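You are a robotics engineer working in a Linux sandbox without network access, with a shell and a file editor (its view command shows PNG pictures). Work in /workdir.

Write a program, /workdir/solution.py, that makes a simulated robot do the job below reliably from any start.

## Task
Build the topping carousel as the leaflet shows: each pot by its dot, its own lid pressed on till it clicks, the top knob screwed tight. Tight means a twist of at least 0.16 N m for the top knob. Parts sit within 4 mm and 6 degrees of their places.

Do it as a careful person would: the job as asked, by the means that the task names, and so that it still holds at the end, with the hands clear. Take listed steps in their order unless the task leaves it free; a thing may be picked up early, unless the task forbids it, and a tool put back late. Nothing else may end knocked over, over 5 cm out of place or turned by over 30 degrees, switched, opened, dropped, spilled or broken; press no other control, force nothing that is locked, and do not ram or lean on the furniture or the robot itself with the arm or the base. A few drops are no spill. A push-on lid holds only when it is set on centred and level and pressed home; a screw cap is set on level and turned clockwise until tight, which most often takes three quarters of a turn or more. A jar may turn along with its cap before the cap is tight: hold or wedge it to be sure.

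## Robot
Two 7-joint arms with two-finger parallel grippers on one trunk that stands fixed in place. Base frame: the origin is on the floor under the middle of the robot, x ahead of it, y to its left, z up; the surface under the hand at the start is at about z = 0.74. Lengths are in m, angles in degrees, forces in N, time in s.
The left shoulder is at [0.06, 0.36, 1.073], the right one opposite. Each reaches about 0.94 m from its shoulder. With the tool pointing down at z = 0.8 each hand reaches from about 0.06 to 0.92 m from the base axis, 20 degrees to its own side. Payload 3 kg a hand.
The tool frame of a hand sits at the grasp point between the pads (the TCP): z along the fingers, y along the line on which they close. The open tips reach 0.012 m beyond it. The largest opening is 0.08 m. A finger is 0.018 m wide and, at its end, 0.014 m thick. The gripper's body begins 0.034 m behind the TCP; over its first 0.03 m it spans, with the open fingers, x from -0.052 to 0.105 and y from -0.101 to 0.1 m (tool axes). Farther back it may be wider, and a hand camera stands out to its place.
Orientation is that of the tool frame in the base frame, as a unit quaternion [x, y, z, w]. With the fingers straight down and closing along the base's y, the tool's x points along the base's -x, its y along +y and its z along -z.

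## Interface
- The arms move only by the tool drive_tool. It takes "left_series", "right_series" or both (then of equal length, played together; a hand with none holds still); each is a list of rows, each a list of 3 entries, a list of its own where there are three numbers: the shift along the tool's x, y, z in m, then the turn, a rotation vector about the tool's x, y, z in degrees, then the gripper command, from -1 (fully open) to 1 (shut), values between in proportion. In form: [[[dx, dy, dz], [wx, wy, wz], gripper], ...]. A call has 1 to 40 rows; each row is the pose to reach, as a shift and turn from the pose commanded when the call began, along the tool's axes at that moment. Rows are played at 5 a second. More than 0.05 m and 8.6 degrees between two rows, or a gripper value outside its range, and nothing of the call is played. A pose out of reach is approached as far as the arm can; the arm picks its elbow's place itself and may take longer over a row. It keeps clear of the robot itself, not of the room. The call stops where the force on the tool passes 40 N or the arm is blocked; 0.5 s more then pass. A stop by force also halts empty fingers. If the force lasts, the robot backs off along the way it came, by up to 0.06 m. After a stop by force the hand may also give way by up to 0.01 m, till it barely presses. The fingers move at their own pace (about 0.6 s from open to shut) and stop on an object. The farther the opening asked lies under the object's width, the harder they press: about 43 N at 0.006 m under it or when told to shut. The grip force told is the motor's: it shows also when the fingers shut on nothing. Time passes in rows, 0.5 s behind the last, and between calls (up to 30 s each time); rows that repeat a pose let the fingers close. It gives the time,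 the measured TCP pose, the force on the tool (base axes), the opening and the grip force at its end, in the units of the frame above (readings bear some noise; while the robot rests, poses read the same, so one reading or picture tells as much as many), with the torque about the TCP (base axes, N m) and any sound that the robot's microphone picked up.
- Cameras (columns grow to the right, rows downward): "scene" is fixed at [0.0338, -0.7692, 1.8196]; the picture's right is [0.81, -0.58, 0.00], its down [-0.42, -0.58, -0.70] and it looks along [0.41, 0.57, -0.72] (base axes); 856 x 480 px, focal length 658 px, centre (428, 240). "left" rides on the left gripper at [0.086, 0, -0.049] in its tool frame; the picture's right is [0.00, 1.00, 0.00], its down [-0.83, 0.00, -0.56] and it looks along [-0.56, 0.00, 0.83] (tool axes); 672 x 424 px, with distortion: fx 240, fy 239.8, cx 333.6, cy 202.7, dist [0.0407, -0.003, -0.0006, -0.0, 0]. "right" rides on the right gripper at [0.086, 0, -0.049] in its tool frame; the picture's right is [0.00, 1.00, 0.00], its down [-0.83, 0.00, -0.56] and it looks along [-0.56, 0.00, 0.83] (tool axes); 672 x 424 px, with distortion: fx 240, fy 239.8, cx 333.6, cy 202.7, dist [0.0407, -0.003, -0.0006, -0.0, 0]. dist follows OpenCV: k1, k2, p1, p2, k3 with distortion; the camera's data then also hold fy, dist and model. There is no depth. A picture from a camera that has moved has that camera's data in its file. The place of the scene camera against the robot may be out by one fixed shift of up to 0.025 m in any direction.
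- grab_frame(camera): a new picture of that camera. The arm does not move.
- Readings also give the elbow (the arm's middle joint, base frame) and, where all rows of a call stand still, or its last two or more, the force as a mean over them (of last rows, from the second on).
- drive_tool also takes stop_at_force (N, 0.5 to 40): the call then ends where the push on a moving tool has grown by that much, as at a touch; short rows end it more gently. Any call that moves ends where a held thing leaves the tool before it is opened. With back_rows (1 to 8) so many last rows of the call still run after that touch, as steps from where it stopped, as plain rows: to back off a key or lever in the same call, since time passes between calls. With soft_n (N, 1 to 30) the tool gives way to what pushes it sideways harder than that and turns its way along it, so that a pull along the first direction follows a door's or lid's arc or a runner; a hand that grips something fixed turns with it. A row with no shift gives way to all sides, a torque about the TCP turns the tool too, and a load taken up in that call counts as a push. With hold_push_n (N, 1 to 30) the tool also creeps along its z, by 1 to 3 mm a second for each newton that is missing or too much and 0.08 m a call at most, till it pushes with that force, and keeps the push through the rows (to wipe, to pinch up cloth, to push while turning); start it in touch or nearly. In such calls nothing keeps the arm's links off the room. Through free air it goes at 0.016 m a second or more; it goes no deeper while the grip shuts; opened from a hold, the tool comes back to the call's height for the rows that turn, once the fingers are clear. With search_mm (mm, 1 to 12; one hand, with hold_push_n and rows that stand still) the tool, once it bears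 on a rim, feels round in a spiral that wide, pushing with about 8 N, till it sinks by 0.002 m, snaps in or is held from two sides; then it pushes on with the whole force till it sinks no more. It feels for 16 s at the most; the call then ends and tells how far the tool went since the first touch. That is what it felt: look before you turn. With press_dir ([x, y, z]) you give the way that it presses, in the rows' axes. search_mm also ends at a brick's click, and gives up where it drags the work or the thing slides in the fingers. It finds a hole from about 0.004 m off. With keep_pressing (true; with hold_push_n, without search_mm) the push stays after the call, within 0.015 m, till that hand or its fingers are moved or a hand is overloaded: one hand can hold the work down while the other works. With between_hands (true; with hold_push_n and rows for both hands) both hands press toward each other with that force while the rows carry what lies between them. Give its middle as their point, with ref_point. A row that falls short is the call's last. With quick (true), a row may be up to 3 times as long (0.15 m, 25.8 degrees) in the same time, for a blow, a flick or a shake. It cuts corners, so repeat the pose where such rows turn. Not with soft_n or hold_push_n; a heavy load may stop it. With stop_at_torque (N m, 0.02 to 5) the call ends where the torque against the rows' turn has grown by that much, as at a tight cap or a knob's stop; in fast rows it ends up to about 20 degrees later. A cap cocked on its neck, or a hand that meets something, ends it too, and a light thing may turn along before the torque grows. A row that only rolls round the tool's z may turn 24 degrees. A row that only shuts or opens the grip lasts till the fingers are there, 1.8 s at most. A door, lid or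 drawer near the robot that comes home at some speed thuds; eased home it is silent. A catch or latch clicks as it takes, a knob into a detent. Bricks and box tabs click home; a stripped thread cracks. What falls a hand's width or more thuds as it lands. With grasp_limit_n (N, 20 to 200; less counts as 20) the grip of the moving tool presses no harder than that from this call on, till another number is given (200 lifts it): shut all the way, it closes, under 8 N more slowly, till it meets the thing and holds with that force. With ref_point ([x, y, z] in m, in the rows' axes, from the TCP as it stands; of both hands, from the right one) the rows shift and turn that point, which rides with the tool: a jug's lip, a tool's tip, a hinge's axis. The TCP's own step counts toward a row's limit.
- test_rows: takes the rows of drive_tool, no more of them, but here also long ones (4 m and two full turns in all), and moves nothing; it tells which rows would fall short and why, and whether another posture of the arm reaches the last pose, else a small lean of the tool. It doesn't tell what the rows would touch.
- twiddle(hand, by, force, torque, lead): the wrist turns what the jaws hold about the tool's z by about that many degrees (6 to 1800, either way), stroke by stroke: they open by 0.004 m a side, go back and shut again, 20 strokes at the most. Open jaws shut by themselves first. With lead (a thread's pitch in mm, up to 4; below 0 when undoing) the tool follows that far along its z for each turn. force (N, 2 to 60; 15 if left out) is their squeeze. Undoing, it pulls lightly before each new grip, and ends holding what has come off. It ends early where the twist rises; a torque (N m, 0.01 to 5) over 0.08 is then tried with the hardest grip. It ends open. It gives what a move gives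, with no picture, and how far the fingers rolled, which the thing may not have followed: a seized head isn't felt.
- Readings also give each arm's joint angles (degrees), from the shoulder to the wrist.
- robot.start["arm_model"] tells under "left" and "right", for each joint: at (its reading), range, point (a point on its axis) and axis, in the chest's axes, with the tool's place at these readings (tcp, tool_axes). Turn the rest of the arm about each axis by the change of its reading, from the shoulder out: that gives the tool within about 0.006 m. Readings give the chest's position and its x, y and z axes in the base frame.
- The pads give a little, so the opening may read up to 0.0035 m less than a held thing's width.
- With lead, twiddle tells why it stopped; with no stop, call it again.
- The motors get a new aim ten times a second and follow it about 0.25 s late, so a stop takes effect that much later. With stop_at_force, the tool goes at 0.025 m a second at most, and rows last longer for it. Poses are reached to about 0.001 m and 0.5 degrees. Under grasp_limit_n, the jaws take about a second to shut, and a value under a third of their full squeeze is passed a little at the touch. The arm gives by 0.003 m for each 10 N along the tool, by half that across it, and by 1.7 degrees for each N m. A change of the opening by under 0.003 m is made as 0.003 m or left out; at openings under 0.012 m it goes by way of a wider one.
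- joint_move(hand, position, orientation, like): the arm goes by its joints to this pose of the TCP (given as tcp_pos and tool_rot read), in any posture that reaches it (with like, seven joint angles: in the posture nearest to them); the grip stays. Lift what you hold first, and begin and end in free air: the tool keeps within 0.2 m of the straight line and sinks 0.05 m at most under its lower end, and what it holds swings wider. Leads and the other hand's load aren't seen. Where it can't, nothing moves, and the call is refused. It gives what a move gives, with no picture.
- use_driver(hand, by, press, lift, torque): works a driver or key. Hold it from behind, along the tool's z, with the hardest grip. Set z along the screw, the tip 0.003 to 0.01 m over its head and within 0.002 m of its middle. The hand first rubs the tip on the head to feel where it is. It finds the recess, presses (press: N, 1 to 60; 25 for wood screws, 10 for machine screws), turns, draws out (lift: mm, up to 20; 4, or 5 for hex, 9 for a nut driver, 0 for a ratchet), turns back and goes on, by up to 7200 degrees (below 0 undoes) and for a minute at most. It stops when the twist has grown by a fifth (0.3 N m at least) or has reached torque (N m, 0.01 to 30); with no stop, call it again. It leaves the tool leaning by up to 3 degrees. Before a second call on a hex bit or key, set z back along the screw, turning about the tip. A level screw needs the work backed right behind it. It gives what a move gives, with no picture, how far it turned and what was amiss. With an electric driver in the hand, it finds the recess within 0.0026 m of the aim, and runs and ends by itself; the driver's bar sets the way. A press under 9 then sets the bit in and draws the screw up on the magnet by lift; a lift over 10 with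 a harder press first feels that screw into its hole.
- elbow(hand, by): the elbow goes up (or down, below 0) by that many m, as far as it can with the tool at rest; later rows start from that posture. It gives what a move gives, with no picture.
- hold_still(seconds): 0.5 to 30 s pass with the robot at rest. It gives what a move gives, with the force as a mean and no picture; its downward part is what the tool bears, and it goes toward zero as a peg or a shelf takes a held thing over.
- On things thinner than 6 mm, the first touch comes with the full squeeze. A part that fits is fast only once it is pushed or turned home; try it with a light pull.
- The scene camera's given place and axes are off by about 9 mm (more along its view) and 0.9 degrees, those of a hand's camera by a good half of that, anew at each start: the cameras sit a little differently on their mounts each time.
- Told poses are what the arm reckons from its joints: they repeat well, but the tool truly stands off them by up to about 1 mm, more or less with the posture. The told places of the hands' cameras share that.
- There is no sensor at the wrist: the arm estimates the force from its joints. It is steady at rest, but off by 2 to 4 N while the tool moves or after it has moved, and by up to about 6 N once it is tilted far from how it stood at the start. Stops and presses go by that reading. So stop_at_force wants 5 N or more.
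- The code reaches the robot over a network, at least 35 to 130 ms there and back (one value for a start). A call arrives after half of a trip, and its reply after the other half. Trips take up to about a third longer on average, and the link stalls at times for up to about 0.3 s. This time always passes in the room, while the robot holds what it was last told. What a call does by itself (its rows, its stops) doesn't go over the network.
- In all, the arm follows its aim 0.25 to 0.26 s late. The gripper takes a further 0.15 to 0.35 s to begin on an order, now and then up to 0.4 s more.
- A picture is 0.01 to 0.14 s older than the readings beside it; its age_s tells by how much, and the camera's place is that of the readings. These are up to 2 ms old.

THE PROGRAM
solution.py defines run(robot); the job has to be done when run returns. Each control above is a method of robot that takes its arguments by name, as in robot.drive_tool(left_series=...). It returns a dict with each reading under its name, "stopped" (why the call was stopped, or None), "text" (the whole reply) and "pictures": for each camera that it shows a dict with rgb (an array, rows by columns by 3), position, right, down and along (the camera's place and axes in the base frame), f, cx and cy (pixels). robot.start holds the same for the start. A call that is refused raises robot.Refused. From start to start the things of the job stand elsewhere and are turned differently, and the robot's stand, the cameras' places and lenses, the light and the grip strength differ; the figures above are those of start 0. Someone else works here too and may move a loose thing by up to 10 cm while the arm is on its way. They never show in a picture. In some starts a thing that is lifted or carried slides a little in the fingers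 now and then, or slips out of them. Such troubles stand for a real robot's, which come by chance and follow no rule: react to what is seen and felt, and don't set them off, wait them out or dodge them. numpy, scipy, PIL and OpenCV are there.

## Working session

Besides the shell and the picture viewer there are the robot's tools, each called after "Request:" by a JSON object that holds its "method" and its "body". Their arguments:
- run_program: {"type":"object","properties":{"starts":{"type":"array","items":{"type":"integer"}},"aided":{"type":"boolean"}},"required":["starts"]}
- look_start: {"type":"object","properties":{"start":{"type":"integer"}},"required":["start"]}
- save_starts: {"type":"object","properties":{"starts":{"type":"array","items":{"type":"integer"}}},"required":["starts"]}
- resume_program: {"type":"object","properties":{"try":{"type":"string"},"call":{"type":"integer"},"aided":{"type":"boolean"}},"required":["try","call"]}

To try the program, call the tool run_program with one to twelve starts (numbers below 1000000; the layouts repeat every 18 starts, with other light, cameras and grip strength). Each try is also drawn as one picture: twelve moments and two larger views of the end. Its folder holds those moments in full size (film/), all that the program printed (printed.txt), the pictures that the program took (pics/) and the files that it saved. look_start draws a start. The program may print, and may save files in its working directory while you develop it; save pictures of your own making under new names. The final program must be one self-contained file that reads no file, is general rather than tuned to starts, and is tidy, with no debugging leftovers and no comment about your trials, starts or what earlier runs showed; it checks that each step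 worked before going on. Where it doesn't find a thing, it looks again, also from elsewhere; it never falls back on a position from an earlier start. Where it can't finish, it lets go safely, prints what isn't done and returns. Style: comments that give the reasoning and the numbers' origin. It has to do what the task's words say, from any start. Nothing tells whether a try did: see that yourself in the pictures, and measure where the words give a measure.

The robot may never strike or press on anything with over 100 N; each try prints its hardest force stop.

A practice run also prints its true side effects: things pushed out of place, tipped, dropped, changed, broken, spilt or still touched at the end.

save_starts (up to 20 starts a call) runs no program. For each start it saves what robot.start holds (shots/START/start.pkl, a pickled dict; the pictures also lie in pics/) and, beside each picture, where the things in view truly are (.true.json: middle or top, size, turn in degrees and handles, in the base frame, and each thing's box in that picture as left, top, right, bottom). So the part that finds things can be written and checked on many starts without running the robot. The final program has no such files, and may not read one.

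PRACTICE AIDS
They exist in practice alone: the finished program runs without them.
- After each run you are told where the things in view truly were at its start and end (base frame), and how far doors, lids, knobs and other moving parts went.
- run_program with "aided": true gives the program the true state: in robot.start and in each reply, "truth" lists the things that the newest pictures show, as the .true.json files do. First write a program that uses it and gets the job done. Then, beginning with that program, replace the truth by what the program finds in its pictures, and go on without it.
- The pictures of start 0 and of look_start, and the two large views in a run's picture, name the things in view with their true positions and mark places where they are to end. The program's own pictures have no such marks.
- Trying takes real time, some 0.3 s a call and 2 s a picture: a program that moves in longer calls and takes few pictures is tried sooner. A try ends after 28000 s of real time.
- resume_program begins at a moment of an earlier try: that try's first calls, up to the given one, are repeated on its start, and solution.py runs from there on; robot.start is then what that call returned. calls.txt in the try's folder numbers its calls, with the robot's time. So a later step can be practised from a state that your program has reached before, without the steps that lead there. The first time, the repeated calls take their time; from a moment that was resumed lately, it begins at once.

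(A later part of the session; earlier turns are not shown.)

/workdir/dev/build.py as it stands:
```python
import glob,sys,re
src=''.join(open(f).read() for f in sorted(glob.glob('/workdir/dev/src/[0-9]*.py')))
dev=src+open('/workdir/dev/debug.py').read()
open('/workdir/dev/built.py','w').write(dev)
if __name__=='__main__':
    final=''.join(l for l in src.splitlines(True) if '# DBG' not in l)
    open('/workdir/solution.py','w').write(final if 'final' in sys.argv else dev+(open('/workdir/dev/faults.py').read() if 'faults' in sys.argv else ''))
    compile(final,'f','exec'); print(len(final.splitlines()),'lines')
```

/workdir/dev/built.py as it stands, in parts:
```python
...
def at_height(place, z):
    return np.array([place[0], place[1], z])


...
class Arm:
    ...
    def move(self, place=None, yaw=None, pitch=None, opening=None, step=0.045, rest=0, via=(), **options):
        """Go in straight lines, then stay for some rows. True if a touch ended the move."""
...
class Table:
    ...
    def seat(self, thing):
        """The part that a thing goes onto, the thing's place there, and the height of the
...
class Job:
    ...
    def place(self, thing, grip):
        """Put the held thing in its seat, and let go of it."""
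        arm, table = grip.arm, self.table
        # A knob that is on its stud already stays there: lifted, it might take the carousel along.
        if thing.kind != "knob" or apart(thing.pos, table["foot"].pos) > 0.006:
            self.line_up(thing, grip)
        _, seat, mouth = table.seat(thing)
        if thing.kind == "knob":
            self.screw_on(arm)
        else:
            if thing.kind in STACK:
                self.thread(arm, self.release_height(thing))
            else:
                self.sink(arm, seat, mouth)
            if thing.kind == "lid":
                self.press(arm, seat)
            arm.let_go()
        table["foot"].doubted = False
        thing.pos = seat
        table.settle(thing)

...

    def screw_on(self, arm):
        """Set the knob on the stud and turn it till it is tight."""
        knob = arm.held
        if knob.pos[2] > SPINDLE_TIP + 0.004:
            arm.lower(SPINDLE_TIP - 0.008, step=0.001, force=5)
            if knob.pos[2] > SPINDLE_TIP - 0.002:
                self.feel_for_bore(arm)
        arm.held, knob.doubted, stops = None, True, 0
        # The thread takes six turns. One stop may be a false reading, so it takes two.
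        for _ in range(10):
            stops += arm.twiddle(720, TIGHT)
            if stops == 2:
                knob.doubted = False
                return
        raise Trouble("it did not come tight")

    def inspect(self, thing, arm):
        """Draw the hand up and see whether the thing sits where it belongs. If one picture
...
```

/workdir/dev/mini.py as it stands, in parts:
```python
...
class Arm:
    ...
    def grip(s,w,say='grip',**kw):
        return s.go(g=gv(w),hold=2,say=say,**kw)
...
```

```bash
cd /workdir; grep -n -A40 "===== knob" runs/029_start29/notes.txt | cut -c1-330 | grep -v "  trial" | head -70
```

```text
649:290  652.1 ===== knob 
650-290  652.1 grip knob (4.41, 'left', -110.0, 0.0, 0.0, -110.0)
651-290  652.1 route left cost 0.80 top 0.979 low 0.847 aside 0.00 n 13
652-291  656.9     mv l goal [0.6994 0.6113 0.8352] -110/0 err [0.3 0.3 0.6] F [ 0.7  0.6 -0.7] w 0.0473 j [ -33   42   14   94  -13   46 -124]  
653-292  656.9 confirm knob [0.6995 0.6118 0.7442] [0.1 0.5 0. ] yaw -0.0 tilt 0.0 e 0.60 c 0.78
654-293  659.6     mv l goal [0.6995 0.6118 0.7946] -110/0 err [0.3 0.5 0.4] F [ 0.7 -0.2  1.2] w 0.0473 j [ -33   46   13   93  -14   42 -124] stop_at_f=7 
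655-294  659.6 confirm knob [0.6996 0.6124 0.7439] [ 0.1  0.5 -0.2] yaw 0.0 tilt 0.0 e 0.69 c 0.74
656-295  661.8     mv l goal [0.6996 0.6124 0.76  ] -110/0 err [0.1 0.4 0.2] F [-0.2  1.6 -0.1] w 0.0473 j [ -32   51   12   91  -14   40 -124] stop_at_f=7 
657-296  663.6     mv l goal [0.6996 0.6124 0.76  ] -110/0 err [-0.1  0.6  0.1] F [ 1.2  0.8 -0.1] w 0.0311 j [ -32   51   12   91  -14   40 -123]  
658-296  663.6 route left cost 3.76 top 0.960 low 0.774 aside 0.02 n 21
659-297  669.8     mv l goal [0.6606 0.18   0.9601] -110/0 err [ 0.4 -0.2 -0.5] F [-0.6  2.2 -3.4] w 0.0311 j [ -5  22  24 108 -11  53 -86]  
660-298  669.8 in hand knob [ 2.8  0.3 -1.6] lean -0.1 e 0.45
661-298  669.8 confirm turntable [0.6605 0.1797 0.776 ] [-0.3  0.  -0. ] yaw 87.1 tilt 0.0 e 0.54 c 0.72
662-298  669.8 dots [2. 0. 0. 0. 0. 0.]
663-298  669.8 confirm tier [0.6607 0.1782 0.8739] [ 0.6 -1.2 -2.1] yaw 87.6 tilt 0.0 e 0.65 c 0.61
664-299  671.5     mv l goal [0.6615 0.1815 0.9447] -110/-0 err [ 0.7  0.2 -1.2] F [ 0.   0.6 -3.1] w 0.0311 j [ -5  24  23 108 -12  51 -86] stop_at_f=7 
665-300  674.9     mv l goal [0.6616 0.1816 0.9287] -110/-0 err [-0.3 -1.1  2.1] F [ 2.7 -1.5 -7. ] w 0.0311 j [ -5  25  23 108 -12  50 -86] stop_at_f=5 stopped in row 14 (left hand): touch
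666-301  728.5 twiddle [0.6605 0.1785 0.9342] 0.0482 720 None None [0.01, 0.07, -0.01] : 6
667-302  781.8 twiddle [0.6603 0.1781 0.9344] 0.0482 720 None None [0.01, 0.23, 0.18] : 6
668-303  835.6 twiddle [0.6602 0.1788 0.9354] 0.0487 720 None None [0.15, 0.05, 0.19] : 6
669-304  879.2 twiddle [0.6597 0.1771 0.9471] 0 265 the grip shut on nothing None [0.13, 0.19, 0.11] : 5|stopped: the grip shut on nothing
670-304  879.2 TROUBLE knob the grip shut on nothing
671-305  880.4     mv l goal [0.6597 0.1771 0.9471] -187/-2 err [ 0.1  0.3 -0.1] F [-0.3 -0.9  0.4] w 0.016 j [ -24   28   45  109  -25   51 -154]  
672-306  881.3     mv l goal [0.6597 0.1771 0.96  ] -187/-2 err [ 0.2 -0.   0.3] F [ 0.6  1.9 -1.9] w 0.016 j [ -24   27   45  109  -24   53 -155]  
673:306  881.3 ===== knob find
674-306  881.3 find knob
675-306  881.3 route left cost 0.85 top 1.150 low 0.968 aside 0.00 n 28
676-307  886.8     mv l goal [0.4033 0.4049 1.1148] -42/-0 err [-0.4 -0.2  0.3] F [ 0.9  0.7 -2.7] w 0.016 j [-45 -45  31 147  22  75 -70]  
677-308  889.2     mv l goal [0.33 0.47 1.15] 0/0 err [-0.2  0.1  0.1] F [ 1.1  0.6 -0.5] w 0.016 j [-58 -56  25 148  21  86 -45]  
678-309  890.9 straighten left [-22.7, -50.1, 0.4, 149.6, 0.4, 80.3, -22.4]
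679-309  890.9 route left cost 0.75 top 1.150 low 1.021 aside 0.00 n 12
680-310  895.4     mv l goal [0.6021 0.1637 1.0076] 13/-10 err [-0.3  0.1  0.1] F [-0.2  1.6 -1. ] w 0.0798 j [-10  15  31 109  -2  66  34]  
681-311  895.4 route left cost 0.26 top 1.012 low 1.008 aside 0.04 n 14
682-312  899.9     mv l goal [0.6515 0.2151 1.012 ] -77/-15 err [-0.3 -0.  -0.3] F [ 0.3  0.8 -1.3] w 0.0798 j [-15  22  37 102 -27  72 -45]  
683-313  899.9 route left cost 0.26 top 1.012 low 1.012 aside 0.05 n 14
684-314  904.3     mv l goal [0.6982 0.1861 1.012 ] -167/-15 err [ 0.  -0.1 -0.2] F [ 0.2  0.8 -1. ] w 0.0798 j [ -29   25   51  107  -37   48 -127]  
685-315  904.3 confirm turntable [0.6605 0.1797 0.776 ] [ 0.1 -0.  -0. ] yaw 86.9 tilt 0.0 e 0.58 c 0.85
686-315  904.3 dots [8.7 0.  0.  0.  0.  0. ]
--
722:315  904.3 ===== knob 
723-315  904.3 grip knob (3.92, 'left', -170.0, 0.0, 0.0, -170.0)
724-315  904.3 route left cost 0.89 top 1.150 low 1.018 aside 0.00 n 25
725-316  916.1     mv l goal [0.376  0.4345 1.1385] -21/-2 err [-0.2 -0.2 -0.5] F [ 1.2  1.4 -1.2] w 0.0798 j [-51 -49  29 146  21  82 -55]  
726-317  917.8     mv l goal [0.33 0.47 1.15] 0/0 err [ 0.   0.2 -0.2] F [0.2 0.6 0.5] w 0.0798 j [-57 -56  25 148  20  85 -44]  
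727-318  919.5 straighten left [-22.8, -49.8, 0.4, 149.4, 0.4, 80.5, -22.5]
728-318  919.5 route left cost 0.85 top 1.150 low 1.004 aside 0.00 n 26
729-319  925.6     mv l goal [0.6211 0.214  1.0222] -150/-0 err [ 0.1 -0.5 -0. ] F [-0.6  1.1 -0.4] w 0.0479 j [  13    8    2  115    0   56 -135]  
730-320  927.4     mv l goal [0.6608 0.1791 0.9979] -170/0 err [ 0.2 -0.  -0.2] F [ 0.5 -1.9 -0.4] w 0.0479 j [  13   18    4  106   -2   56 -152]  
731-321  927.4 confirm knob [0.6605 0.1787 0.9065] [-0.3 -0.2 -0.4] yaw -0.9 tilt 0.6 e 0.64 c 0.59
732-322  930.0     mv l goal [0.6604 0.1786 0.9574] -170/-0 err [ 0.  -0.1  0.1] F [ 1.6  0.3 -0.3] w 0.0479 j [  13   20    5  108   -2   51 -152] stop_at_f=7 
733-323  930.0 confirm knob [0.661  0.1788 0.9057] [ 0.5  0.1 -0.7] yaw -0.9 tilt 2.1 e 0.65 c 0.68
734-324  932.5     mv l goal [0.6604 0.1787 0.9217] -170/-0 err [-0.3 -0.1 -0. ] F [ 1.1 -0.7 -0.8] w 0.0479 j [  12   24    5  110   -3   47 -152] stop_at_f=7 
735-325  934.3     mv l goal [0.6604 0.1787 0.9217] -170/-0 err [-0.2 -0.3 -0. ] F [ 1.1 -0.9 -0.1] w 0.0314 j [  12   24    5  110   -3   47 -151]  
736-326  946.8 twiddle [0.6602 0.1784 0.9222] 0.0482 2 the twist at the wrist rose to the torque asked for None [-0.04, 0.09, 0.13] : 2|stopped: the twist at the wrist rose to the torque asked for
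737-327  963.5 twiddle [0.6605 0.1785 0.9232] 0.0482 48 the twist at the wrist rose to the torque asked for None [0.06, 0.12, 0.21] : 2|stopped: the twist at the wrist rose to the torque asked for
738-328  964.9     mv l goal [0.6605 0.1785 0.9982] -177/0 err [-0.7 -0.3 -0.4] F [ 0.6  1.5 -0.6] w 0.0482 j [  -5   19   24  106   -9   57 -154]  
739-329  964.9 confirm turntable [0.6602 0.1798 0.776 ] [-0.4  0.2 -0. ] yaw 86.9 tilt 0.0 e 0.52 c 0.78
740-329  964.9 dots [3.9 0.  0.  0.  0.  0. ]
741-329  964.9 confirm knob [0.6605 0.1789 0.9064] [0.1 0.5 0.4] yaw -0.8 tilt 0.0 e 0.61 c 0.57
742-329  964.9 SEATED knob [0.1 0.5 0.4] tilt 0.0 turn 0.0
743-329  964.9 confirm tier [0.6595 0.1789 0.874 ] [-0.9  0.5  0.1] yaw 87.4 tilt 0.0 e 0.77 c 0.78
744-329  964.9 SEATED tier [-0.6 -0.9 -2. ] tilt 0.0 turn -0.5
745-329  964.9 ===== green bottle 
746-329  964.9 grip green bottle (2.93, 'right', 20.0, 42.0, 0.0, 70.0)
747-329  964.9 route left cost 0.85 top 1.150 low 1.004 aside 0.00 n 27
748-330  971.0     mv l goal [0.3808 0.4251 1.1325] -27/0 err [-1.5 -0.8 -0.6] F [ 1.3  0.2 -0.5] w 0.0482 j [-28 -44  13 148   9  75 -47]  
749-331  972.9     mv l goal [0.33 0.47 1.15] 0/0 err [-0.9 -0.9 -0.3] F [ 1.9 -0.4  0.6] w 0.0482 j [-37 -51  11 150   9  81 -31]  
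750-332  974.1 straighten left [-23.3, -49.9, 0.9, 149.4, 0.8, 80.5, -22.6]
751-332  974.1 route right cost 1.41 top 1.150 low 0.913 aside 0.00 n 20
752-333  980.1     mv r goal [ 0.9108 -0.0901  0.9001] 20/42 err [ 0.2  0.2 -0.9] F [-1.2 -2.7  1. ] w 0.0364 j [  6  67  19  56 -30  18  12]  
```

View /workdir/runs/029_start33/film.png

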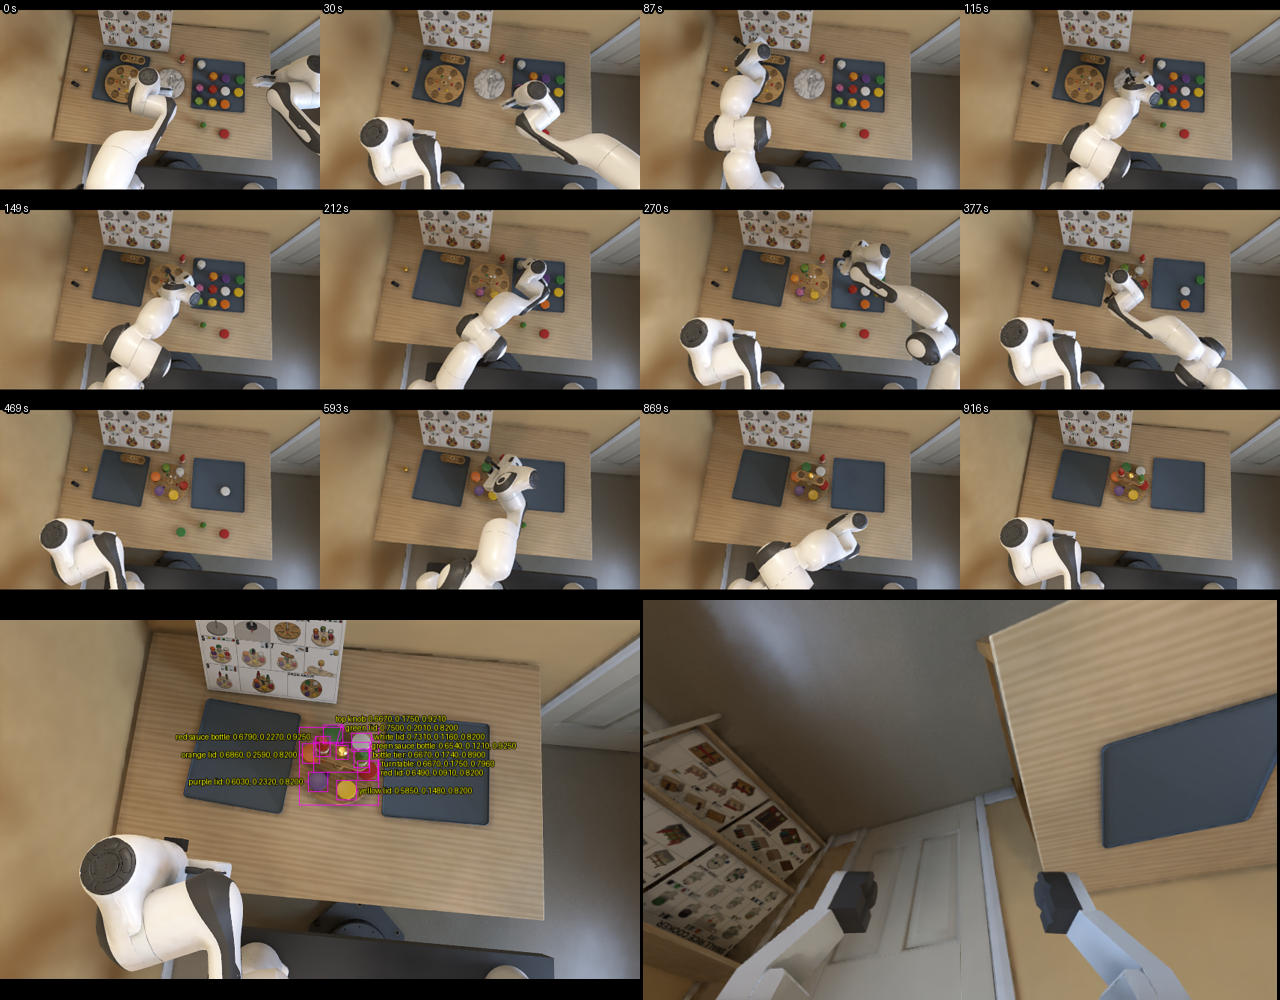

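```bash
cd /workdir; for r in runs/029_start3* runs/028_start2*; do echo $r; grep -B1 " twiddle " $r/notes.txt | cut -c1-150 | sed 's/: [0-9]*|.*//' ; done
```

```text
runs/029_start30
318  761.2     mv l goal [0.587  0.1781 0.9269] -130/0 err [0.1 0.4 3.7] F [0.6 0.7 0. ] w 0.0313 j [  -2   13   21  125   -7   43 -107] stop_at_f=5 s
319  814.7 twiddle [0.587  0.1783 0.9278] 0.0486 720 None None [-0.14, -0.1, 0.07] : 6
320  870.1 twiddle [0.5869 0.178  0.9265] 0.0483 720 None None [-0.13, 0.04, 0.14] : 6
321  924.6 twiddle [0.587  0.1782 0.925 ] 0.0483 720 None None [0.02, -0.12, 0.1] : 6
322  939.3 twiddle [0.5873 0.1783 0.9256] 0.0479 22 the twist at the wrist rose to the torque asked for None [-0.19, -0.05, 0.03] 
323  955.2 twiddle [0.5871 0.1784 0.9258] 0.0483 29 the twist at the wrist rose to the torque asked for None [-0.34, -0.16, 0.13] 
runs/029_start31
325  733.2     mv l goal [0.6563 0.1852 0.9281] -30/0 err [ 0.3 -1.   2.8] F [ 5.2 -1.   0.9] w 0.031 j [ 16  22   1 110   0  48 -14] stop_at_f=5 stop
326  776.8 twiddle [0.6571 0.1838 0.9293] 0.048 720 None None [-0.22, 0.23, -0.04] : 5
327  830.1 twiddle [0.6565 0.1841 0.9266] 0.048 720 None None [-0.05, 0.09, -0.02] : 5
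328  883.8 twiddle [0.6565 0.1844 0.9251] 0.048 720 None None [-0.18, 0.25, -0.3] : 5
329  896.9 twiddle [0.6564 0.1843 0.9253] 0.0482 2 the twist at the wrist rose to the torque asked for None [-0.12, 0.28, -0.01] 
330  919.5 twiddle [0.6566 0.1842 0.9255] 0.0482 1 the twist at the wrist rose to the torque asked for None [-0.25, 0.15, -0.09] 
runs/029_start32
327  717.4     mv l goal [0.6135 0.2369 0.9273] -120/0 err [0.7 0.3 3.6] F [-0.5 -0.7 -4.5] w 0.031 j [  -1   14   14  123   -5   44 -104] stop_at_f=5
328  769.2 twiddle [0.6134 0.2366 0.9282] 0.0481 720 None None [0.21, 0.13, 0.11] : 6
329  821.2 twiddle [0.6134 0.2363 0.9258] 0.0481 720 None None [-0.07, 0.04, -0.02] : 6
330  874.5 twiddle [0.6135 0.2362 0.924 ] 0.0481 720 None None [-0.03, 0.05, -0.01] : 6
331  886.7 twiddle [0.6134 0.2362 0.9244] 0.0481 1 the twist at the wrist rose to the torque asked for None [0.13, 0.15, -0.09] 
332  899.1 twiddle [0.6136 0.2365 0.9245] 0.0484 1 the twist at the wrist rose to the torque asked for None [0.11, 0.11, -0.01] 
runs/029_start33
301  667.7     mv l goal [0.6671 0.1755 0.9268] -130/0 err [-0.  -0.8  3.9] F [ 2.2 -0.8  0.9] w 0.0317 j [  -8   26   27  107  -15   50 -104] stop_at
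302  719.8 twiddle [0.6662 0.1739 0.9281] 0.0486 720 None None [0.36, -0.04, 0.09] : 6
303  772.0 twiddle [0.6665 0.1746 0.9257] 0.0486 720 None None [0.29, -0.17, -0.02] : 6
304  824.1 twiddle [0.667  0.1745 0.9243] 0.0486 720 None None [-0.01, -0.26, 0.1] : 6
305  837.6 twiddle [0.6667 0.1745 0.9245] 0.0493 17 the twist at the wrist rose to the torque asked for None [0.11, -0.05, 0.15] 
306  851.2 twiddle [0.6666 0.1744 0.9249] 0.048 15 the twist at the wrist rose to the torque asked for None [0.14, -0.07, 0.13] 
runs/029_start34
315  725.8     mv l goal [0.5984 0.2337 0.9278] -30/0 err [ 0.9 -0.2  5.3] F [ 1.4 -0.1 -2.6] w 0.0309 j [-20  14  34 125 -11  43  -9] stop_at_f=5 sto
316  769.2 twiddle [0.6001 0.2329 0.9319] 0.0478 720 None None [-0.1, 0.18, 0.01] : 5
317  821.5 twiddle [0.6003 0.233  0.9308] 0.0481 720 None None [-0.09, -0.01, -0.06] : 5
318  873.8 twiddle [0.6    0.2331 0.9303] 0.0481 720 None None [0.02, 0.11, -0.03] : 5
319  911.5 twiddle [0.6002 0.2329 0.9307] 0.0481 238 the twist at the wrist rose to the torque asked for None [0.06, 0.07, 0.05] 
320  924.3 twiddle [0.6001 0.233  0.9309] 0.0484 1 the twist at the wrist rose to the torque asked for None [0.04, 0.02, 0.0] 
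runs/028_start24
360  839.7     mv l goal [0.6679 0.2749 0.9288] 60/-0 err [0.  0.5 3.4] F [ 2.8  2.1 -2.9] w 0.0312 j [ 15  21  -7 112   4  47  65] stop_at_f=5 stoppe
361  882.8 twiddle [0.668  0.275  0.9291] 0.0483 720 None None [-0.33, 0.05, -0.01] : 5
362  936.1 twiddle [0.6678 0.2749 0.9287] 0.0481 720 None None [-0.3, 0.04, -0.09] : 6
363  991.0 twiddle [0.6679 0.2752 0.927 ] 0.0483 720 None None [-0.01, -0.09, 0.06] : 6
364 1027.6 twiddle [0.6684 0.2744 0.9271] 0.0481 114 the twist at the wrist rose to the torque asked for None [0.02, 0.11, -0.15] 
365 1094.8 twiddle [0.6682 0.2744 0.9272] 0.048 527 None None [-0.1, -0.02, -0.05] : 8
366 1156.4 twiddle [0.6672 0.275  0.9272] 0.048 299 None None [-0.03, 0.12, 0.11] : 7
367 1199.3 twiddle [0.6671 0.2751 0.9277] 0.0483 264 the twist at the wrist rose to the torque asked for None [0.06, 0.1, -0.13] 
runs/028_start25
359  840.8     mv l goal [0.5986 0.3326 0.9339] 60/-0 err [-0.1 -0.1 -3. ] F [-3.  -3.6  6.5] w 0.0314 j [-12  10  15 129  -4  42  65] hold_push=10 se
360  885.1 twiddle [0.5988 0.3328 0.9288] 0.0488 720 None None [0.08, 0.03, 0.09] : 5
361  940.3 twiddle [0.5987 0.3322 0.9267] 0.0488 720 None None [-0.07, 0.01, 0.07] : 6
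362  996.2 twiddle [0.5988 0.3332 0.925 ] 0.0492 720 None None [0.01, -0.06, 0.05] : 6
363 1011.6 twiddle [0.5985 0.3324 0.9253] 0.0482 38 the twist at the wrist rose to the torque asked for None [-0.21, -0.12, 0.11] 
364 1027.0 twiddle [0.5985 0.3321 0.9257] 0.0482 31 the twist at the wrist rose to the torque asked for None [0.17, 0.07, 0.02] 
runs/028_start26
406  973.7     mv l goal [0.6794 0.3013 0.9314] 0/-0 err [1.1 0.7 2.7] F [ 3.7 -0.2  4.3] w 0.0315 j [  9  22  -4 110   2  48   4] stop_at_f=5 
407 1015.9 twiddle [0.6828 0.3024 0.9293] 0.0486 720 None None [-0.05, 0.15, -0.07] : 5
408 1067.1 twiddle [0.6826 0.3024 0.9271] 0.0486 720 None None [0.16, 0.19, 0.09] : 5
409 1118.0 twiddle [0.6827 0.3023 0.9261] 0.0485 720 None None [0.07, 0.19, 0.02] : 5
410 1141.4 twiddle [0.6826 0.3022 0.9264] 0.0491 54 the twist at the wrist rose to the torque asked for None [-0.02, 0.37, 0.05] 
411 1153.5 twiddle [0.6826 0.3025 0.9263] 0.0483 1 the twist at the wrist rose to the torque asked for None [0.01, 0.29, 0.03] 
runs/028_start27
295  675.1     mv l goal [0.619  0.2536 0.9265] -100/0 err [-0.2 -0.3  4.2] F [-0.6 -1.1 -0.5] w 0.0314 j [ -9  15  20 122  -7  44 -84] stop_at_f=5 st
296  726.2 twiddle [0.6183 0.2521 0.9274] 0.0483 720 None None [-0.07, -0.11, 0.03] : 6
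297  778.3 twiddle [0.6185 0.2522 0.9246] 0.0483 720 None None [-0.03, -0.03, -0.09] : 6
298  840.4 twiddle [0.6184 0.2523 0.9232] 0.0481 701 the twist at the wrist rose to the torque asked for None [0.14, -0.09, -0.07] 
299  852.5 twiddle [0.6185 0.2522 0.9235] 0.0484 1 the twist at the wrist rose to the torque asked for None [0.02, -0.11, -0.03] 
runs/028_start28
301  753.4     mv l goal [0.6446 0.2833 0.928 ] -110/0 err [-0.3 -0.4  4.2] F [1.3 1.1 0.3] w 0.0311 j [-17  19  25 118 -11  46 -95] stop_at_f=5 stopp
302  807.4 twiddle [0.6437 0.2812 0.93  ] 0.0481 720 None None [0.18, 0.13, 0.0] : 6
303  861.9 twiddle [0.6439 0.2817 0.9285] 0.0481 720 None None [0.06, -0.09, 0.04] : 6
304  917.5 twiddle [0.6438 0.2817 0.9258] 0.0481 720 None None [-0.02, 0.0, 0.05] : 6
305  931.1 twiddle [0.644  0.2818 0.9258] 0.0485 2 the twist at the wrist rose to the torque asked for None [-0.03, -0.03, 0.1] 
306  944.3 twiddle [0.644  0.2818 0.9258] 0.0485 1 the twist at the wrist rose to the torque asked for None [0.13, -0.04, 0.06] 
```

```bash
cd /workdir; cat > /tmp/e.py <<'EOF'
import sys; sys.path.insert(0,'/workdir/dev'); from sub import sub
sub(6, '''            self.screw_on(arm)
''', '''            self.screw_on(arm, seat)
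''')
sub(6, '''    def screw_on(self, arm):''', '''    def screw_on(self, arm, seat):''')
sub(6, '''                knob.doubted = False
                return
''', '''                knob.doubted = False
                return
            # The hand lags behind the sinking knob, so the open jaws go down to where it ends.
            arm.move(at_height(arm.aim, seat[2] + knob.shape.grip[0]), pitch=0, step=0.003, stop_at_force=10)
''')
EOF
python3 /tmp/e.py; python3 dev/build.py; grep -B3 -A60 "TROUBLE white pot" runs/029_start32/notes.txt | cut -c1-200 | grep -v "route\|straighten"| head -60; cat dev/bench.py; ls dev/eps | wc -l; ls dev/eps
```

```text
1855 lines
125  266.4     mv l goal [0.7529 0.033  0.7779] -60/0 err [-0.3  0.1 -0.4] F [-1.7 -0.2 -0.9] w 0.0505 j [ 15  64  17  63 -18  55 -27]  
126  269.2     mv l goal [0.688  0.1924 0.8585] -80/0 err [ 11.3 -27.9  -9.1] F [-0.5  1.1 -0.4] w 0 j [ -3  39  23  99 -20  46 -47]  stopped in row 9 (left hand): the held thing left the tool; the co
126  269.2 TROUBLE white pot it slipped out of the fingers
127  270.4     mv l goal [0.6993 0.1645 0.8494] -76/0 err [0.  0.  0.1] F [-0.5  1.3 -0.5] w 0.0159 j [ -3  39  23  99 -20  46 -47]  
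128  272.1     mv l goal [0.6993 0.1645 0.96  ] -76/0 err [-0.1  0.7  0.8] F [-1.  -1.3  0.8] w 0.0159 j [ -6  30  26  97 -15  56 -50]  
128  272.1 ===== white pot find
128  272.1 find white pot
129  273.3     mv l goal [0.6993 0.1646 0.9637] -76/0 err [0.  0.5 0.1] F [-0.8 -1.5  0.4] w 0.0159 j [ -6  29  26  97 -15  57 -50]  
130  278.1     mv l goal [0.6416 0.1499 1.0071] 13/-10 err [ 0.1  0.3 -0.2] F [ 0.9  0.9 -0.1] w 0.0798 j [ 5 21 15 99  0 69 33]  
132  282.5     mv l goal [0.6899 0.2018 1.0114] -77/-15 err [0.3 0.3 0.2] F [-2.   0.9 -0.2] w 0.0798 j [  0  27  21  91 -23  74 -49]  
134  287.0     mv l goal [0.7371 0.1738 1.0114] -167/-15 err [0.4 0.  0.2] F [-1.3 -1.2  0.5] w 0.0798 j [ -15   28   37   98  -32   50 -131]  
135  287.0 confirm turntable [0.6133 0.2376 0.776 ] [-0.4  0.3 -0. ] yaw 88.8 tilt 0.0 e 0.73 c 0.91
135  287.0 dots [16.8  0.   0.   0.   0.   0. ]
135  287.0   trial white pot [0.711 0.121 0.74 ] e 0.69 c 0.90
135  287.0   trial white pot [ 0.602 -0.101  0.744] e 0.33 c 0.71
135  287.0   trial white pot [0.841 0.304 0.74 ] e 0.25 c 0.84
135  287.0   trial white pot [0.835 0.41  0.74 ] e 0.25 c 0.34
135  287.0   trial white pot [0.842 0.35  0.74 ] e 0.21 c 0.27
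135  287.0   trial white pot [0.624 0.526 0.744] e 0.01 c 0.40
135  287.0   trial white pot [ 0.61  -0.092  0.744] e 0.35 c 0.60
135  287.0   trial white pot [0.716 0.121 0.74 ] e 0.48 c 0.86
135  287.0 found white pot [0.7112 0.1208 0.7395] -4.843e-17 0.6585
135  287.0   trial white pot [0.7112 0.1208 0.7395] tilt 0 e 0.69 c 0.90 m 0.580
135  287.0   trial white pot [0.7146 0.1228 0.7934] tilt 167 e 0.58 c 0.93 m 0.385
135  287.0   trial white pot [0.7031 0.1138 0.7471] tilt 17 e 0.61 c 0.95 m 0.450
135  287.0   trial white pot [0.6965 0.1257 0.8012] tilt 151 e 0.43 c 0.91 m 0.286
135  287.0   trial white pot [0.7174 0.1325 0.7999] tilt 154 e 0.48 c 0.96 m 0.329
135  287.0   trial white pot [0.7079 0.1315 0.797 ] tilt 158 e 0.55 c 0.95 m 0.367
135  287.0   trial white pot [0.702  0.1331 0.7993] tilt 150 e 0.47 c 0.93 m 0.308
135  287.0   trial white pot [0.7009 0.1216 0.799 ] tilt 168 e 0.51 c 0.91 m 0.333
135  287.0   trial white pot [0.7103 0.1266 0.7959] tilt 167 e 0.57 c 0.93 m 0.377
135  287.0   trial white pot [0.8567 0.3025 0.7921] tilt 148 e 0.30 c 0.87 m 0.201
135  287.0   trial white pot [0.8451 0.2997 0.786 ] tilt 150 e 0.31 c 0.97 m 0.215
135  287.0   trial white pot [0.8537 0.3211 0.7722] tilt 91 e 0.30 c 0.73 m 0.191
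135  287.0   trial white pot [0.8548 0.3008 0.7967] tilt 158 e 0.33 c 0.93 m 0.226
135  287.0   trial white pot [0.8514 0.3272 0.7739] tilt 103 e 0.38 c 0.97 m 0.272
135  287.0   trial white pot [0.8665 0.3071 0.7803] tilt 120 e 0.34 c 0.88 m 0.235
135  287.0   trial white pot [0.8548 0.3009 0.793 ] tilt 163 e 0.35 c 0.97 m 0.240
135  287.0   trial white pot [0.8541 0.3004 0.7977] tilt 159 e 0.33 c 0.93 m 0.224
135  287.0   trial white pot [0.8652 0.3117 0.7737] tilt 160 e 0.31 c 0.94 m 0.210
135  287.0   trial white pot [0.8619 0.3325 0.7394] tilt 28 e 0.27 c 0.44 m 0.137
135  287.0   trial white pot [0.8519 0.3104 0.7712] tilt 158 e 0.28 c 0.96 m 0.189
135  287.0   trial white pot [0.8712 0.3214 0.738 ] tilt 37 e 0.25 c 0.97 m 0.184
135  287.0   trial white pot [0.8652 0.3108 0.7761] tilt 164 e 0.34 c 0.97 m 0.239
135  287.0   trial white pot [0.8684 0.3125 0.7675] tilt 124 e 0.27 c 0.76 m 0.176
135  287.0   trial white pot [0.8725 0.3151 0.77  ] tilt 140 e 0.26 c 0.96 m 0.186
135  287.0   trial white pot [0.8725 0.3146 0.7677] tilt 131 e 0.36 c 0.95 m 0.263
135  287.0   trial white pot [0.6976 0.1963 0.76  ] tilt 15 e 0.45 c 0.00 m 0.000
135  287.0 fallen white pot [0.7112 0.1208 0.7395] [ 0. -0.  1.] tilt 0 m 0.580
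135  287.0 SEATED white pot [ 23.5 -71.7 -41. ] tilt 0.0 turn 0.0
135  287.0 ===== white pot 
135  287.0 grip white pot (2.33, 'left', -60.0, -15.0, 0.0, -90.0)
136  302.5     mv l goal [0.7112 0.1208 0.8509] -60/-15 err [-0.  -0.2  0.3] F [0.  0.7 0.2] w 0.0667 j [ 11  49  16  77 -22  69 -27]  
137  302.5 confirm white pot [0.7117 0.1203 0.739 ] [ 0.5 -0.5 -1. ] yaw -0.0 tilt 0.0 e 0.75 c 0.86
138  305.4     mv l goal [0.7117 0.1203 0.805 ] -60/-15 err [-0.2 -0.  -0.2] F [-0.1  1.2 -0.2] w 0.0667 j [ 12  54  15  76 -23  66 -26] stop_at_f=7 
139  305.4 confirm white pot [0.7119 0.1199 0.7383] [ 0.1 -0.4 -1.7] yaw 0.0 tilt 0.0 e 0.73 c 0.83
140  307.4     mv l goal [0.7119 0.1199 0.7759] -60/-15 err [ 0.2 -0.4  0.1] F [-1.1  1.3 -1.4] w 0.0667 j [ 12  57  14  75 -23  64 -26] stop_at_f=7 
141  309.2     mv l goal [0.7119 0.1198 0.7759] -60/-15 err [ 0.1 -0.1 -0.1] F [-1.   1.3 -1.5] w 0.0502 j [ 12  57  14  75 -23  64 -26]  
"""Offline check of the search for fallen things, on the kept episodes."""
from lib import *
import gzip
_R={}
def load(f):
    st=pickle.load(gzip.open(f,'rb'))
    if st['run'] not in _R: _R.clear(); _R[st['run']]=Replay('/workdir/runs/'+st['run'])
    R=_R[st['run']]; tb=Table()
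    for t,(p,r,d) in zip(tb.things,st['things']): t.pos,t.rot,t.done=p,r,d
    for k,v in st['table'].items(): setattr(tb,k,Relief(v) if isinstance(v,np.ndarray) and v.ndim==2 else v)
    views=[]
    for call,cd,w in st['views']:
        cam=Camera.__new__(Camera); cam.__dict__.update(cd); views.append(View(R.picture(call),cam,w))
    tr=None
    for call,_,_ in st['views']:
        for t in R.calls[call][2].get('truth') or []:
            if tname(t['name'])==st['name']: tr=t
    return st,tb,views,tr
def tname(n):
    if n in NAMES: return NAMES[n]
    return {'top knob':'knob'}.get(n,n)
if __name__=='__main__':
    fs=[f for f in sorted(glob.glob('eps/*.pkl')) if not sys.argv[1:] or any(a in f for a in sys.argv[1:])]
    for f in fs:
        st,tb,views,tr=load(f); th=tb[st['name']]; p,r=st['old']
        o=th.put(p,r) if p is not None else None
        print(os.path.basename(f),st['name'],len(views),'old',o and (o.to_base([0,0,o.shape.height/2]),round(o.tilt),round(o.bottom,3),round(o.top,3)),'true',tr and {k:v for k,v in tr.items() if k not in('name','box')})
44
024_start10_168.pkl
024_start10_315.pkl
024_start10_417.pkl
024_start10_449.pkl
024_start10_473.pkl
024_start10_514.pkl
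024_start10_544.pkl
024_start10_562.pkl
024_start10_584.pkl
024_start11_261.pkl
024_start12_049.pkl
024_start12_062.pkl
024_start12_075.pkl
024_start12_212.pkl
024_start12_230.pkl
024_start12_351.pkl
024_start12_383.pkl
024_start12_416.pkl
024_start12_484.pkl
024_start14_164.pkl
024_start14_281.pkl
024_start14_314.pkl
024_start15_055.pkl
024_start15_070.pkl
024_start15_088.pkl
024_start15_107.pkl
024_start15_116.pkl
024_start15_129.pkl
024_start15_213.pkl
024_start15_288.pkl
024_start15_319.pkl
024_start15_423.pkl
024_start15_474.pkl
024_start15_560.pkl
024_start15_572.pkl
024_start15_608.pkl
024_start15_626.pkl
024_start9_165.pkl
024_start9_232.pkl
024_start9_372.pkl
027_start19_161.pkl
027_start19_181.pkl
027_start19_199.pkl
027_start19_219.pkl
```

```bash
cd /workdir/dev; cat lib.py; cat dump.py; timeout 500 python3 bench.py 2>&1 | cut -c1-330
```

```text
import glob,pickle,json,time,sys,os
sys.path.insert(0,'/workdir/dev')
import build
from built import *
import built
from geo import tile
np.set_printoptions(precision=4,suppress=True,linewidth=170)
def lview(l,cam): return View(l['pic'],cam,l['w'])
def show(v,things,others=(),scale=3,pad=25,full=False,gain=1.0):
    P=[t.outline(v,others)[0] for t in things]; P=np.vstack(P); H,W=v.image.shape[:2]
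    uv=v.project(P) if len(P) else np.array([[0,0],[W,H]])
    lo=np.clip(uv.min(0)-pad,0,[W-10,H-10]).astype(int); hi=np.clip(uv.max(0)+pad,10,[W,H]).astype(int)
    if full: lo=np.array([0,0]); hi=np.array([W,H])
    im=np.clip(v.image*gain*(0.6+0.4*v.free[...,None]),0,255).astype(np.uint8)
    im=cv2.resize(im[lo[1]:hi[1],lo[0]:hi[0],::-1],None,fx=scale,fy=scale,interpolation=cv2.INTER_CUBIC)
    for q in (uv-lo+0.5)*scale-0.5: cv2.circle(im,(int(round(q[0])),int(round(q[1]))),1,(255,255,0),-1)
    return im[::-1,::-1].copy()
NAMES={'marble foot':'foot','bearing ring':'ring','turntable':'turntable','salsa pot':'red pot','sour cream pot':'white pot','guacamole pot':'green pot','cheese dip pot':'orange pot','pickled onion pot':'purple pot','sweet corn pot':'yellow pot','spacer column':'spacer','bottle tier':'tier','red sauce bottle':'red bottle','green sauce bottle':'green bottle'}
def truth(lst): return {NAMES.get(t['name'],t['name']):np.array([t['centre'][0],t['centre'][1],t['foot_top_z'][0]]) for t in lst}

class End(Exception): pass
class Replay:
    replay=True
    class Refused(Exception): pass
    def __init__(s,d):
        s.d=d; s.start,s.calls=pickle.load(open(d+'/calls.pkl','rb')); s.i=0
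        s.files=[f for f in sorted(glob.glob(d+'/pics/*.png'),key=lambda f:int(os.path.basename(f).split('_')[0])) if int(os.path.basename(f).split('_')[0])>0]
        s.pic={i:f for i,f in zip([i for i,c in enumerate(s.calls) if c[0]=='grab_frame'],s.files)}
    def picture(s,i):
        c=s.calls[i][1]['camera']; return dict(s.calls[i][2]['pictures'][c],rgb=cv2.imread(s.pic[i])[:,:,::-1].copy())
    def __getattr__(s,name):
        def call(**kw):
            if s.i>=len(s.calls) or s.calls[s.i][0]!=name: raise End(f'{s.i} {name}')
            r=dict(s.calls[s.i][2])
            if name=='grab_frame': r['pictures']={kw['camera']:s.picture(s.i)}
            s.i+=1; return r
        return call
# A stand-in that follows the rows exactly, to check the control flow without the simulator.
class Ideal:
    replay=True
    class Refused(Exception): pass
    def __init__(s,n):
        s.start=pickle.load(open(f'/workdir/shots/{n}/start.pkl','rb')); s.state=dict(s.start)

def spy(d, calls, what=None):
    """Replay a run and draw the fits made at these call numbers."""
    R=Replay(d); built._NOTES.clear(); built._CALLS.clear(); shots=[]
    orig=built.evidence
    def ev(views,thing,others=()):
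        r=orig(views,thing,others)
        if R.i in calls and sys._getframe(1).f_code.co_name in ('confirm','seen_in_hand') and (what is None or what in thing.name):
            im=show(views[0],[thing],others,scale=2 if thing.kind not in('turntable','foot') else 1,pad=18)
            cv2.putText(im,f'{R.i} {thing.name} {r[0]:.2f}',(2,12),0,0.45,(255,255,255),1); shots.append(im)
        if R.i>max(calls): raise End
        return r
    built.evidence=ev
    try: built.run(R)
    except End as e: print('end',e)
    finally: built.evidence=orig
    return shots
"""Replay a run with the code as built and keep every search for a fallen thing."""
from lib import *
d='/workdir/runs/'+sys.argv[1]
if 'faults' in sys.argv: exec(open('/workdir/dev/faults.py').read(),built.__dict__)
R=Replay(d); 
oi=View.__init__
def init(s,picture,camera,width): oi(s,picture,camera,width); s.call=R.i-1
View.__init__=init
osf=Table.search_fallen
def sf(s,views,thing):
    st=dict(run=sys.argv[1],call=R.i,name=thing.name,things=[(t.pos,t.rot,t.done) for t in s.things],
        table={k:(v.heights.astype(np.float32) if isinstance(v,Relief) else v) for k,v in s.__dict__.items() if k!='things'},
        views=[(v.call,dict(v.camera.__dict__),v.width) for v in views])
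    osf(s,views,thing)
    st['old']=(thing.pos,thing.rot)
    import gzip; pickle.dump(st,gzip.open(f'/workdir/dev/eps/{sys.argv[1]}_{R.i:03d}.pkl','wb'))
Table.search_fallen=sf
try: built.run(R)
except End as e: print('end',e)
print(d,R.i,len(R.calls))
024_start10_168.pkl yellow lid 3 old (array([0.46  , 0.0995, 0.7462]), 0, np.float64(0.739), np.float64(0.754)) true None
024_start10_315.pkl tier 3 old (array([0.805 , 0.3363, 0.7543]), 0, np.float64(0.739), np.float64(0.769)) true {'centre': [0.805, 0.336, 0.755], 'size': [0.16, 0.054, 0.03], 'yaw': -93.0, 'tilt': 0, 'foot_top_z': [0.74, 0.77]}
024_start10_417.pkl knob 3 old (array([0.6466, 0.2802, 0.9277]), 1, np.float64(0.913), np.float64(0.942)) true None
024_start10_449.pkl knob 3 old (array([0.6438, 0.281 , 0.9212]), 1, np.float64(0.907), np.float64(0.935)) true None
024_start10_473.pkl knob 3 old (array([0.6461, 0.2807, 0.9279]), 0, np.float64(0.914), np.float64(0.942)) true None
024_start10_514.pkl green bottle 3 old (array([0.6663, 0.1021, 0.7894]), 0, np.float64(0.744), np.float64(0.834)) true {'centre': [0.667, 0.102, 0.789], 'size': [0.036, 0.036, 0.09], 'yaw': 179.0, 'tilt': 0, 'foot_top_z': [0.744, 0.834]}
024_start10_544.pkl red bottle 3 old (array([0.413 , 0.3541, 0.7588]), 85, np.float64(0.737), np.float64(0.777)) true {'centre': [0.404, 0.325, 0.758], 'size': [0.036, 0.036, 0.09], 'yaw': -19.0, 'tilt': 90, 'foot_top_z': [0.733, 0.783]}
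024_start10_562.pkl red bottle 3 old (array([0.4163, 0.3058, 0.7579]), 90, np.float64(0.74), np.float64(0.775)) true {'centre': [0.417, 0.306, 0.758], 'size': [0.036, 0.036, 0.09], 'yaw': -19.0, 'tilt': 90, 'foot_top_z': [0.734, 0.782]}
024_start10_584.pkl red bottle 3 old (array([0.4433, 0.3618, 0.7857]), 0, np.float64(0.741), np.float64(0.831)) true {'centre': [0.443, 0.362, 0.785], 'size': [0.036, 0.036, 0.09], 'yaw': -176.0, 'tilt': 0, 'foot_top_z': [0.74, 0.83]}
024_start11_261.pkl red lid 3 old (array([ 0.6596, -0.0119,  0.7515]), 0, np.float64(0.744), np.float64(0.759)) true {'centre': [0.659, -0.012, 0.751], 'size': [0.056, 0.056, 0.015], 'yaw': 75.0, 'tilt': 180, 'foot_top_z': [0.744, 0.759]}
024_start12_049.pkl ring 3 old (array([0.7659, 0.5976, 0.7498]), 0, np.float64(0.744), np.float64(0.756)) true {'centre': [0.766, 0.598, 0.75], 'size': [0.054, 0.054, 0.012], 'yaw': -90.0, 'tilt': 0, 'foot_top_z': [0.744, 0.756]}
024_start12_062.pkl ring 3 old (array([0.7659, 0.5976, 0.7495]), 0, np.float64(0.744), np.float64(0.756)) true {'centre': [0.766, 0.598, 0.75], 'size': [0.054, 0.054, 0.012], 'yaw': -90.0, 'tilt': 0, 'foot_top_z': [0.744, 0.756]}
024_start12_075.pkl ring 3 old (array([0.7659, 0.5976, 0.7492]), 0, np.float64(0.743), np.float64(0.755)) true {'centre': [0.766, 0.598, 0.75], 'size': [0.054, 0.054, 0.012], 'yaw': -90.0, 'tilt': 0, 'foot_top_z': [0.744, 0.756]}
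024_start12_212.pkl yellow lid 3 old (array([ 0.6575, -0.2479,  0.7506]), 0, np.float64(0.743), np.float64(0.758)) true None
024_start12_230.pkl yellow lid 3 old (array([0.4898, 0.0671, 0.7465]), 0, np.float64(0.739), np.float64(0.754)) true None
024_start12_351.pkl spacer 3 old (array([0.5751, 0.4566, 0.7737]), 0, np.float64(0.744), np.float64(0.804)) true {'centre': [0.575, 0.457, 0.774], 'size': [0.026, 0.026, 0.06], 'yaw': -144.0, 'tilt': 0, 'foot_top_z': [0.744, 0.804]}
024_start12_383.pkl tier 3 old (array([0.7723, 0.4395, 0.7588]), 0, np.float64(0.744), np.float64(0.774)) true {'centre': [0.772, 0.44, 0.759], 'size': [0.16, 0.054, 0.03], 'yaw': -89.0, 'tilt': 0, 'foot_top_z': [0.744, 0.774]}
024_start12_416.pkl knob 3 old (array([0.6683, 0.3569, 0.7581]), 0, np.float64(0.744), np.float64(0.772)) true None
024_start12_484.pkl knob 3 old (array([0.5848, 0.1787, 0.9319]), 2, np.float64(0.917), np.float64(0.946)) true None
024_start14_164.pkl yellow lid 3 old (array([0.4688, 0.1113, 0.7466]), 0, np.float64(0.739), np.float64(0.754)) true None
024_start14_281.pkl red lid 3 old (array([ 0.3853, -0.0063,  0.7466]), 0, np.float64(0.739), np.float64(0.754)) true {'centre': [0.384, -0.007, 0.747], 'size': [0.056, 0.056, 0.015], 'yaw': 78.0, 'tilt': 0, 'foot_top_z': [0.74, 0.755]}
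024_start14_314.pkl spacer 3 old (array([0.2329, 0.315 , 0.7743]), 70, np.float64(0.752), np.float64(0.797)) true {'centre': [0.583, 0.239, 0.803], 'size': [0.026, 0.026, 0.06], 'yaw': 159.0, 'tilt': 90, 'foot_top_z': [0.784, 0.821]}
024_start15_055.pkl ring 3 old (array([0.839 , 0.0085, 0.768 ]), 57, np.float64(0.742), np.float64(0.794)) true {'centre': [0.682, 0.211, 0.77], 'size': [0.054, 0.054, 0.012], 'yaw': -95.0, 'tilt': 0, 'foot_top_z': [0.764, 0.776]}
024_start15_070.pkl ring 3 old (array([ 0.6827, -0.012 ,  0.7463]), 4, np.float64(0.738), np.float64(0.754)) true {'centre': [0.682, 0.211, 0.77], 'size': [0.054, 0.054, 0.012], 'yaw': -95.0, 'tilt': 0, 'foot_top_z': [0.764, 0.776]}
024_start15_088.pkl ring 3 old None true {'centre': [0.682, 0.211, 0.77], 'size': [0.054, 0.054, 0.012], 'yaw': -95.0, 'tilt': 0, 'foot_top_z': [0.764, 0.776]}
024_start15_107.pkl ring 6 old (array([ 0.2665, -0.051 ,  0.8413]), 46, np.float64(0.818), np.float64(0.864)) true {'centre': [0.682, 0.211, 0.77], 'size': [0.054, 0.054, 0.012], 'yaw': -95.0, 'tilt': 0, 'foot_top_z': [0.764, 0.776]}
024_start15_116.pkl ring 3 old (array([0.2727, 0.151 , 0.9099]), 59, np.float64(0.884), np.float64(0.935)) true {'centre': [0.682, 0.211, 0.77], 'size': [0.054, 0.054, 0.012], 'yaw': -95.0, 'tilt': 0, 'foot_top_z': [0.764, 0.776]}
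024_start15_129.pkl ring 3 old (array([0.6822, 0.2106, 0.7695]), 2, np.float64(0.763), np.float64(0.776)) true {'centre': [0.682, 0.211, 0.77], 'size': [0.054, 0.054, 0.012], 'yaw': -95.0, 'tilt': 0, 'foot_top_z': [0.764, 0.776]}
024_start15_213.pkl orange pot 3 old (array([ 0.7299, -0.0508,  0.7655]), 0, np.float64(0.744), np.float64(0.787)) true {'centre': [0.729, -0.049, 0.765], 'size': [0.052, 0.052, 0.043], 'yaw': -95.0, 'tilt': 0, 'foot_top_z': [0.744, 0.787]}
024_start15_288.pkl yellow lid 3 old (array([ 0.6015, -0.0617,  0.7511]), 0, np.float64(0.744), np.float64(0.759)) true None
024_start15_319.pkl purple lid 3 old (array([ 0.7948, -0.2146,  0.7507]), 0, np.float64(0.743), np.float64(0.758)) true None
024_start15_423.pkl red lid 3 old (array([ 0.5478, -0.1438,  0.7522]), 0, np.float64(0.745), np.float64(0.76)) true {'centre': [0.547, -0.143, 0.755], 'size': [0.056, 0.056, 0.015], 'yaw': -122.0, 'tilt': 7, 'foot_top_z': [0.743, 0.767]}
024_start15_474.pkl tier 3 old (array([0.807 , 0.4124, 0.7588]), 0, np.float64(0.744), np.float64(0.774)) true {'centre': [0.807, 0.413, 0.759], 'size': [0.16, 0.054, 0.03], 'yaw': -95.0, 'tilt': 0, 'foot_top_z': [0.744, 0.774]}
024_start15_560.pkl knob 3 old (array([0.5682, 0.1476, 0.8388]), 167, np.float64(0.823), np.float64(0.856)) true None
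024_start15_572.pkl knob 3 old (array([0.6673, 0.1744, 0.9289]), 1, np.float64(0.914), np.float64(0.943)) true None
024_start15_608.pkl green bottle 3 old (array([0.659 , 0.1188, 0.9239]), 2, np.float64(0.878), np.float64(0.969)) true {'centre': [0.659, 0.119, 0.923], 'size': [0.036, 0.036, 0.09], 'yaw': -85.0, 'tilt': 3, 'foot_top_z': [0.877, 0.969]}
024_start15_626.pkl red bottle 3 old (array([0.8482, 0.2396, 0.7572]), 91, np.float64(0.739), np.float64(0.776)) true {'centre': [0.847, 0.24, 0.758], 'size': [0.036, 0.036, 0.09], 'yaw': -52.0, 'tilt': 90, 'foot_top_z': [0.733, 0.782]}
024_start9_165.pkl yellow lid 3 old (array([ 0.5384, -0.0258,  0.7507]), 0, np.float64(0.743), np.float64(0.758)) true None
024_start9_232.pkl green lid 3 old (array([ 0.6371, -0.0817,  0.7507]), 0, np.float64(0.743), np.float64(0.758)) true {'centre': [0.637, -0.081, 0.751], 'size': [0.056, 0.056, 0.015], 'yaw': 3.0, 'tilt': 0, 'foot_top_z': [0.744, 0.759]}
024_start9_372.pkl tier 3 old (array([0.8423, 0.5336, 0.7927]), 53, np.float64(0.742), np.float64(0.834)) true {'centre': [0.669, 0.257, 0.817], 'size': [0.16, 0.054, 0.03], 'yaw': -88.0, 'tilt': 89, 'foot_top_z': [0.79, 0.845]}
027_start19_161.pkl yellow lid 3 old (array([ 0.7365, -0.1575,  0.7505]), 179, np.float64(0.742), np.float64(0.759)) true None
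027_start19_181.pkl yellow lid 3 old (array([ 0.4177, -0.1682,  0.7683]), 95, np.float64(0.74), np.float64(0.797)) true None
027_start19_199.pkl yellow lid 3 old (array([ 0.4163, -0.1598,  0.7475]), 179, np.float64(0.74), np.float64(0.755)) true None
027_start19_219.pkl yellow lid 3 old (array([ 0.4166, -0.145 ,  0.7676]), 91, np.float64(0.74), np.float64(0.795)) true None
```

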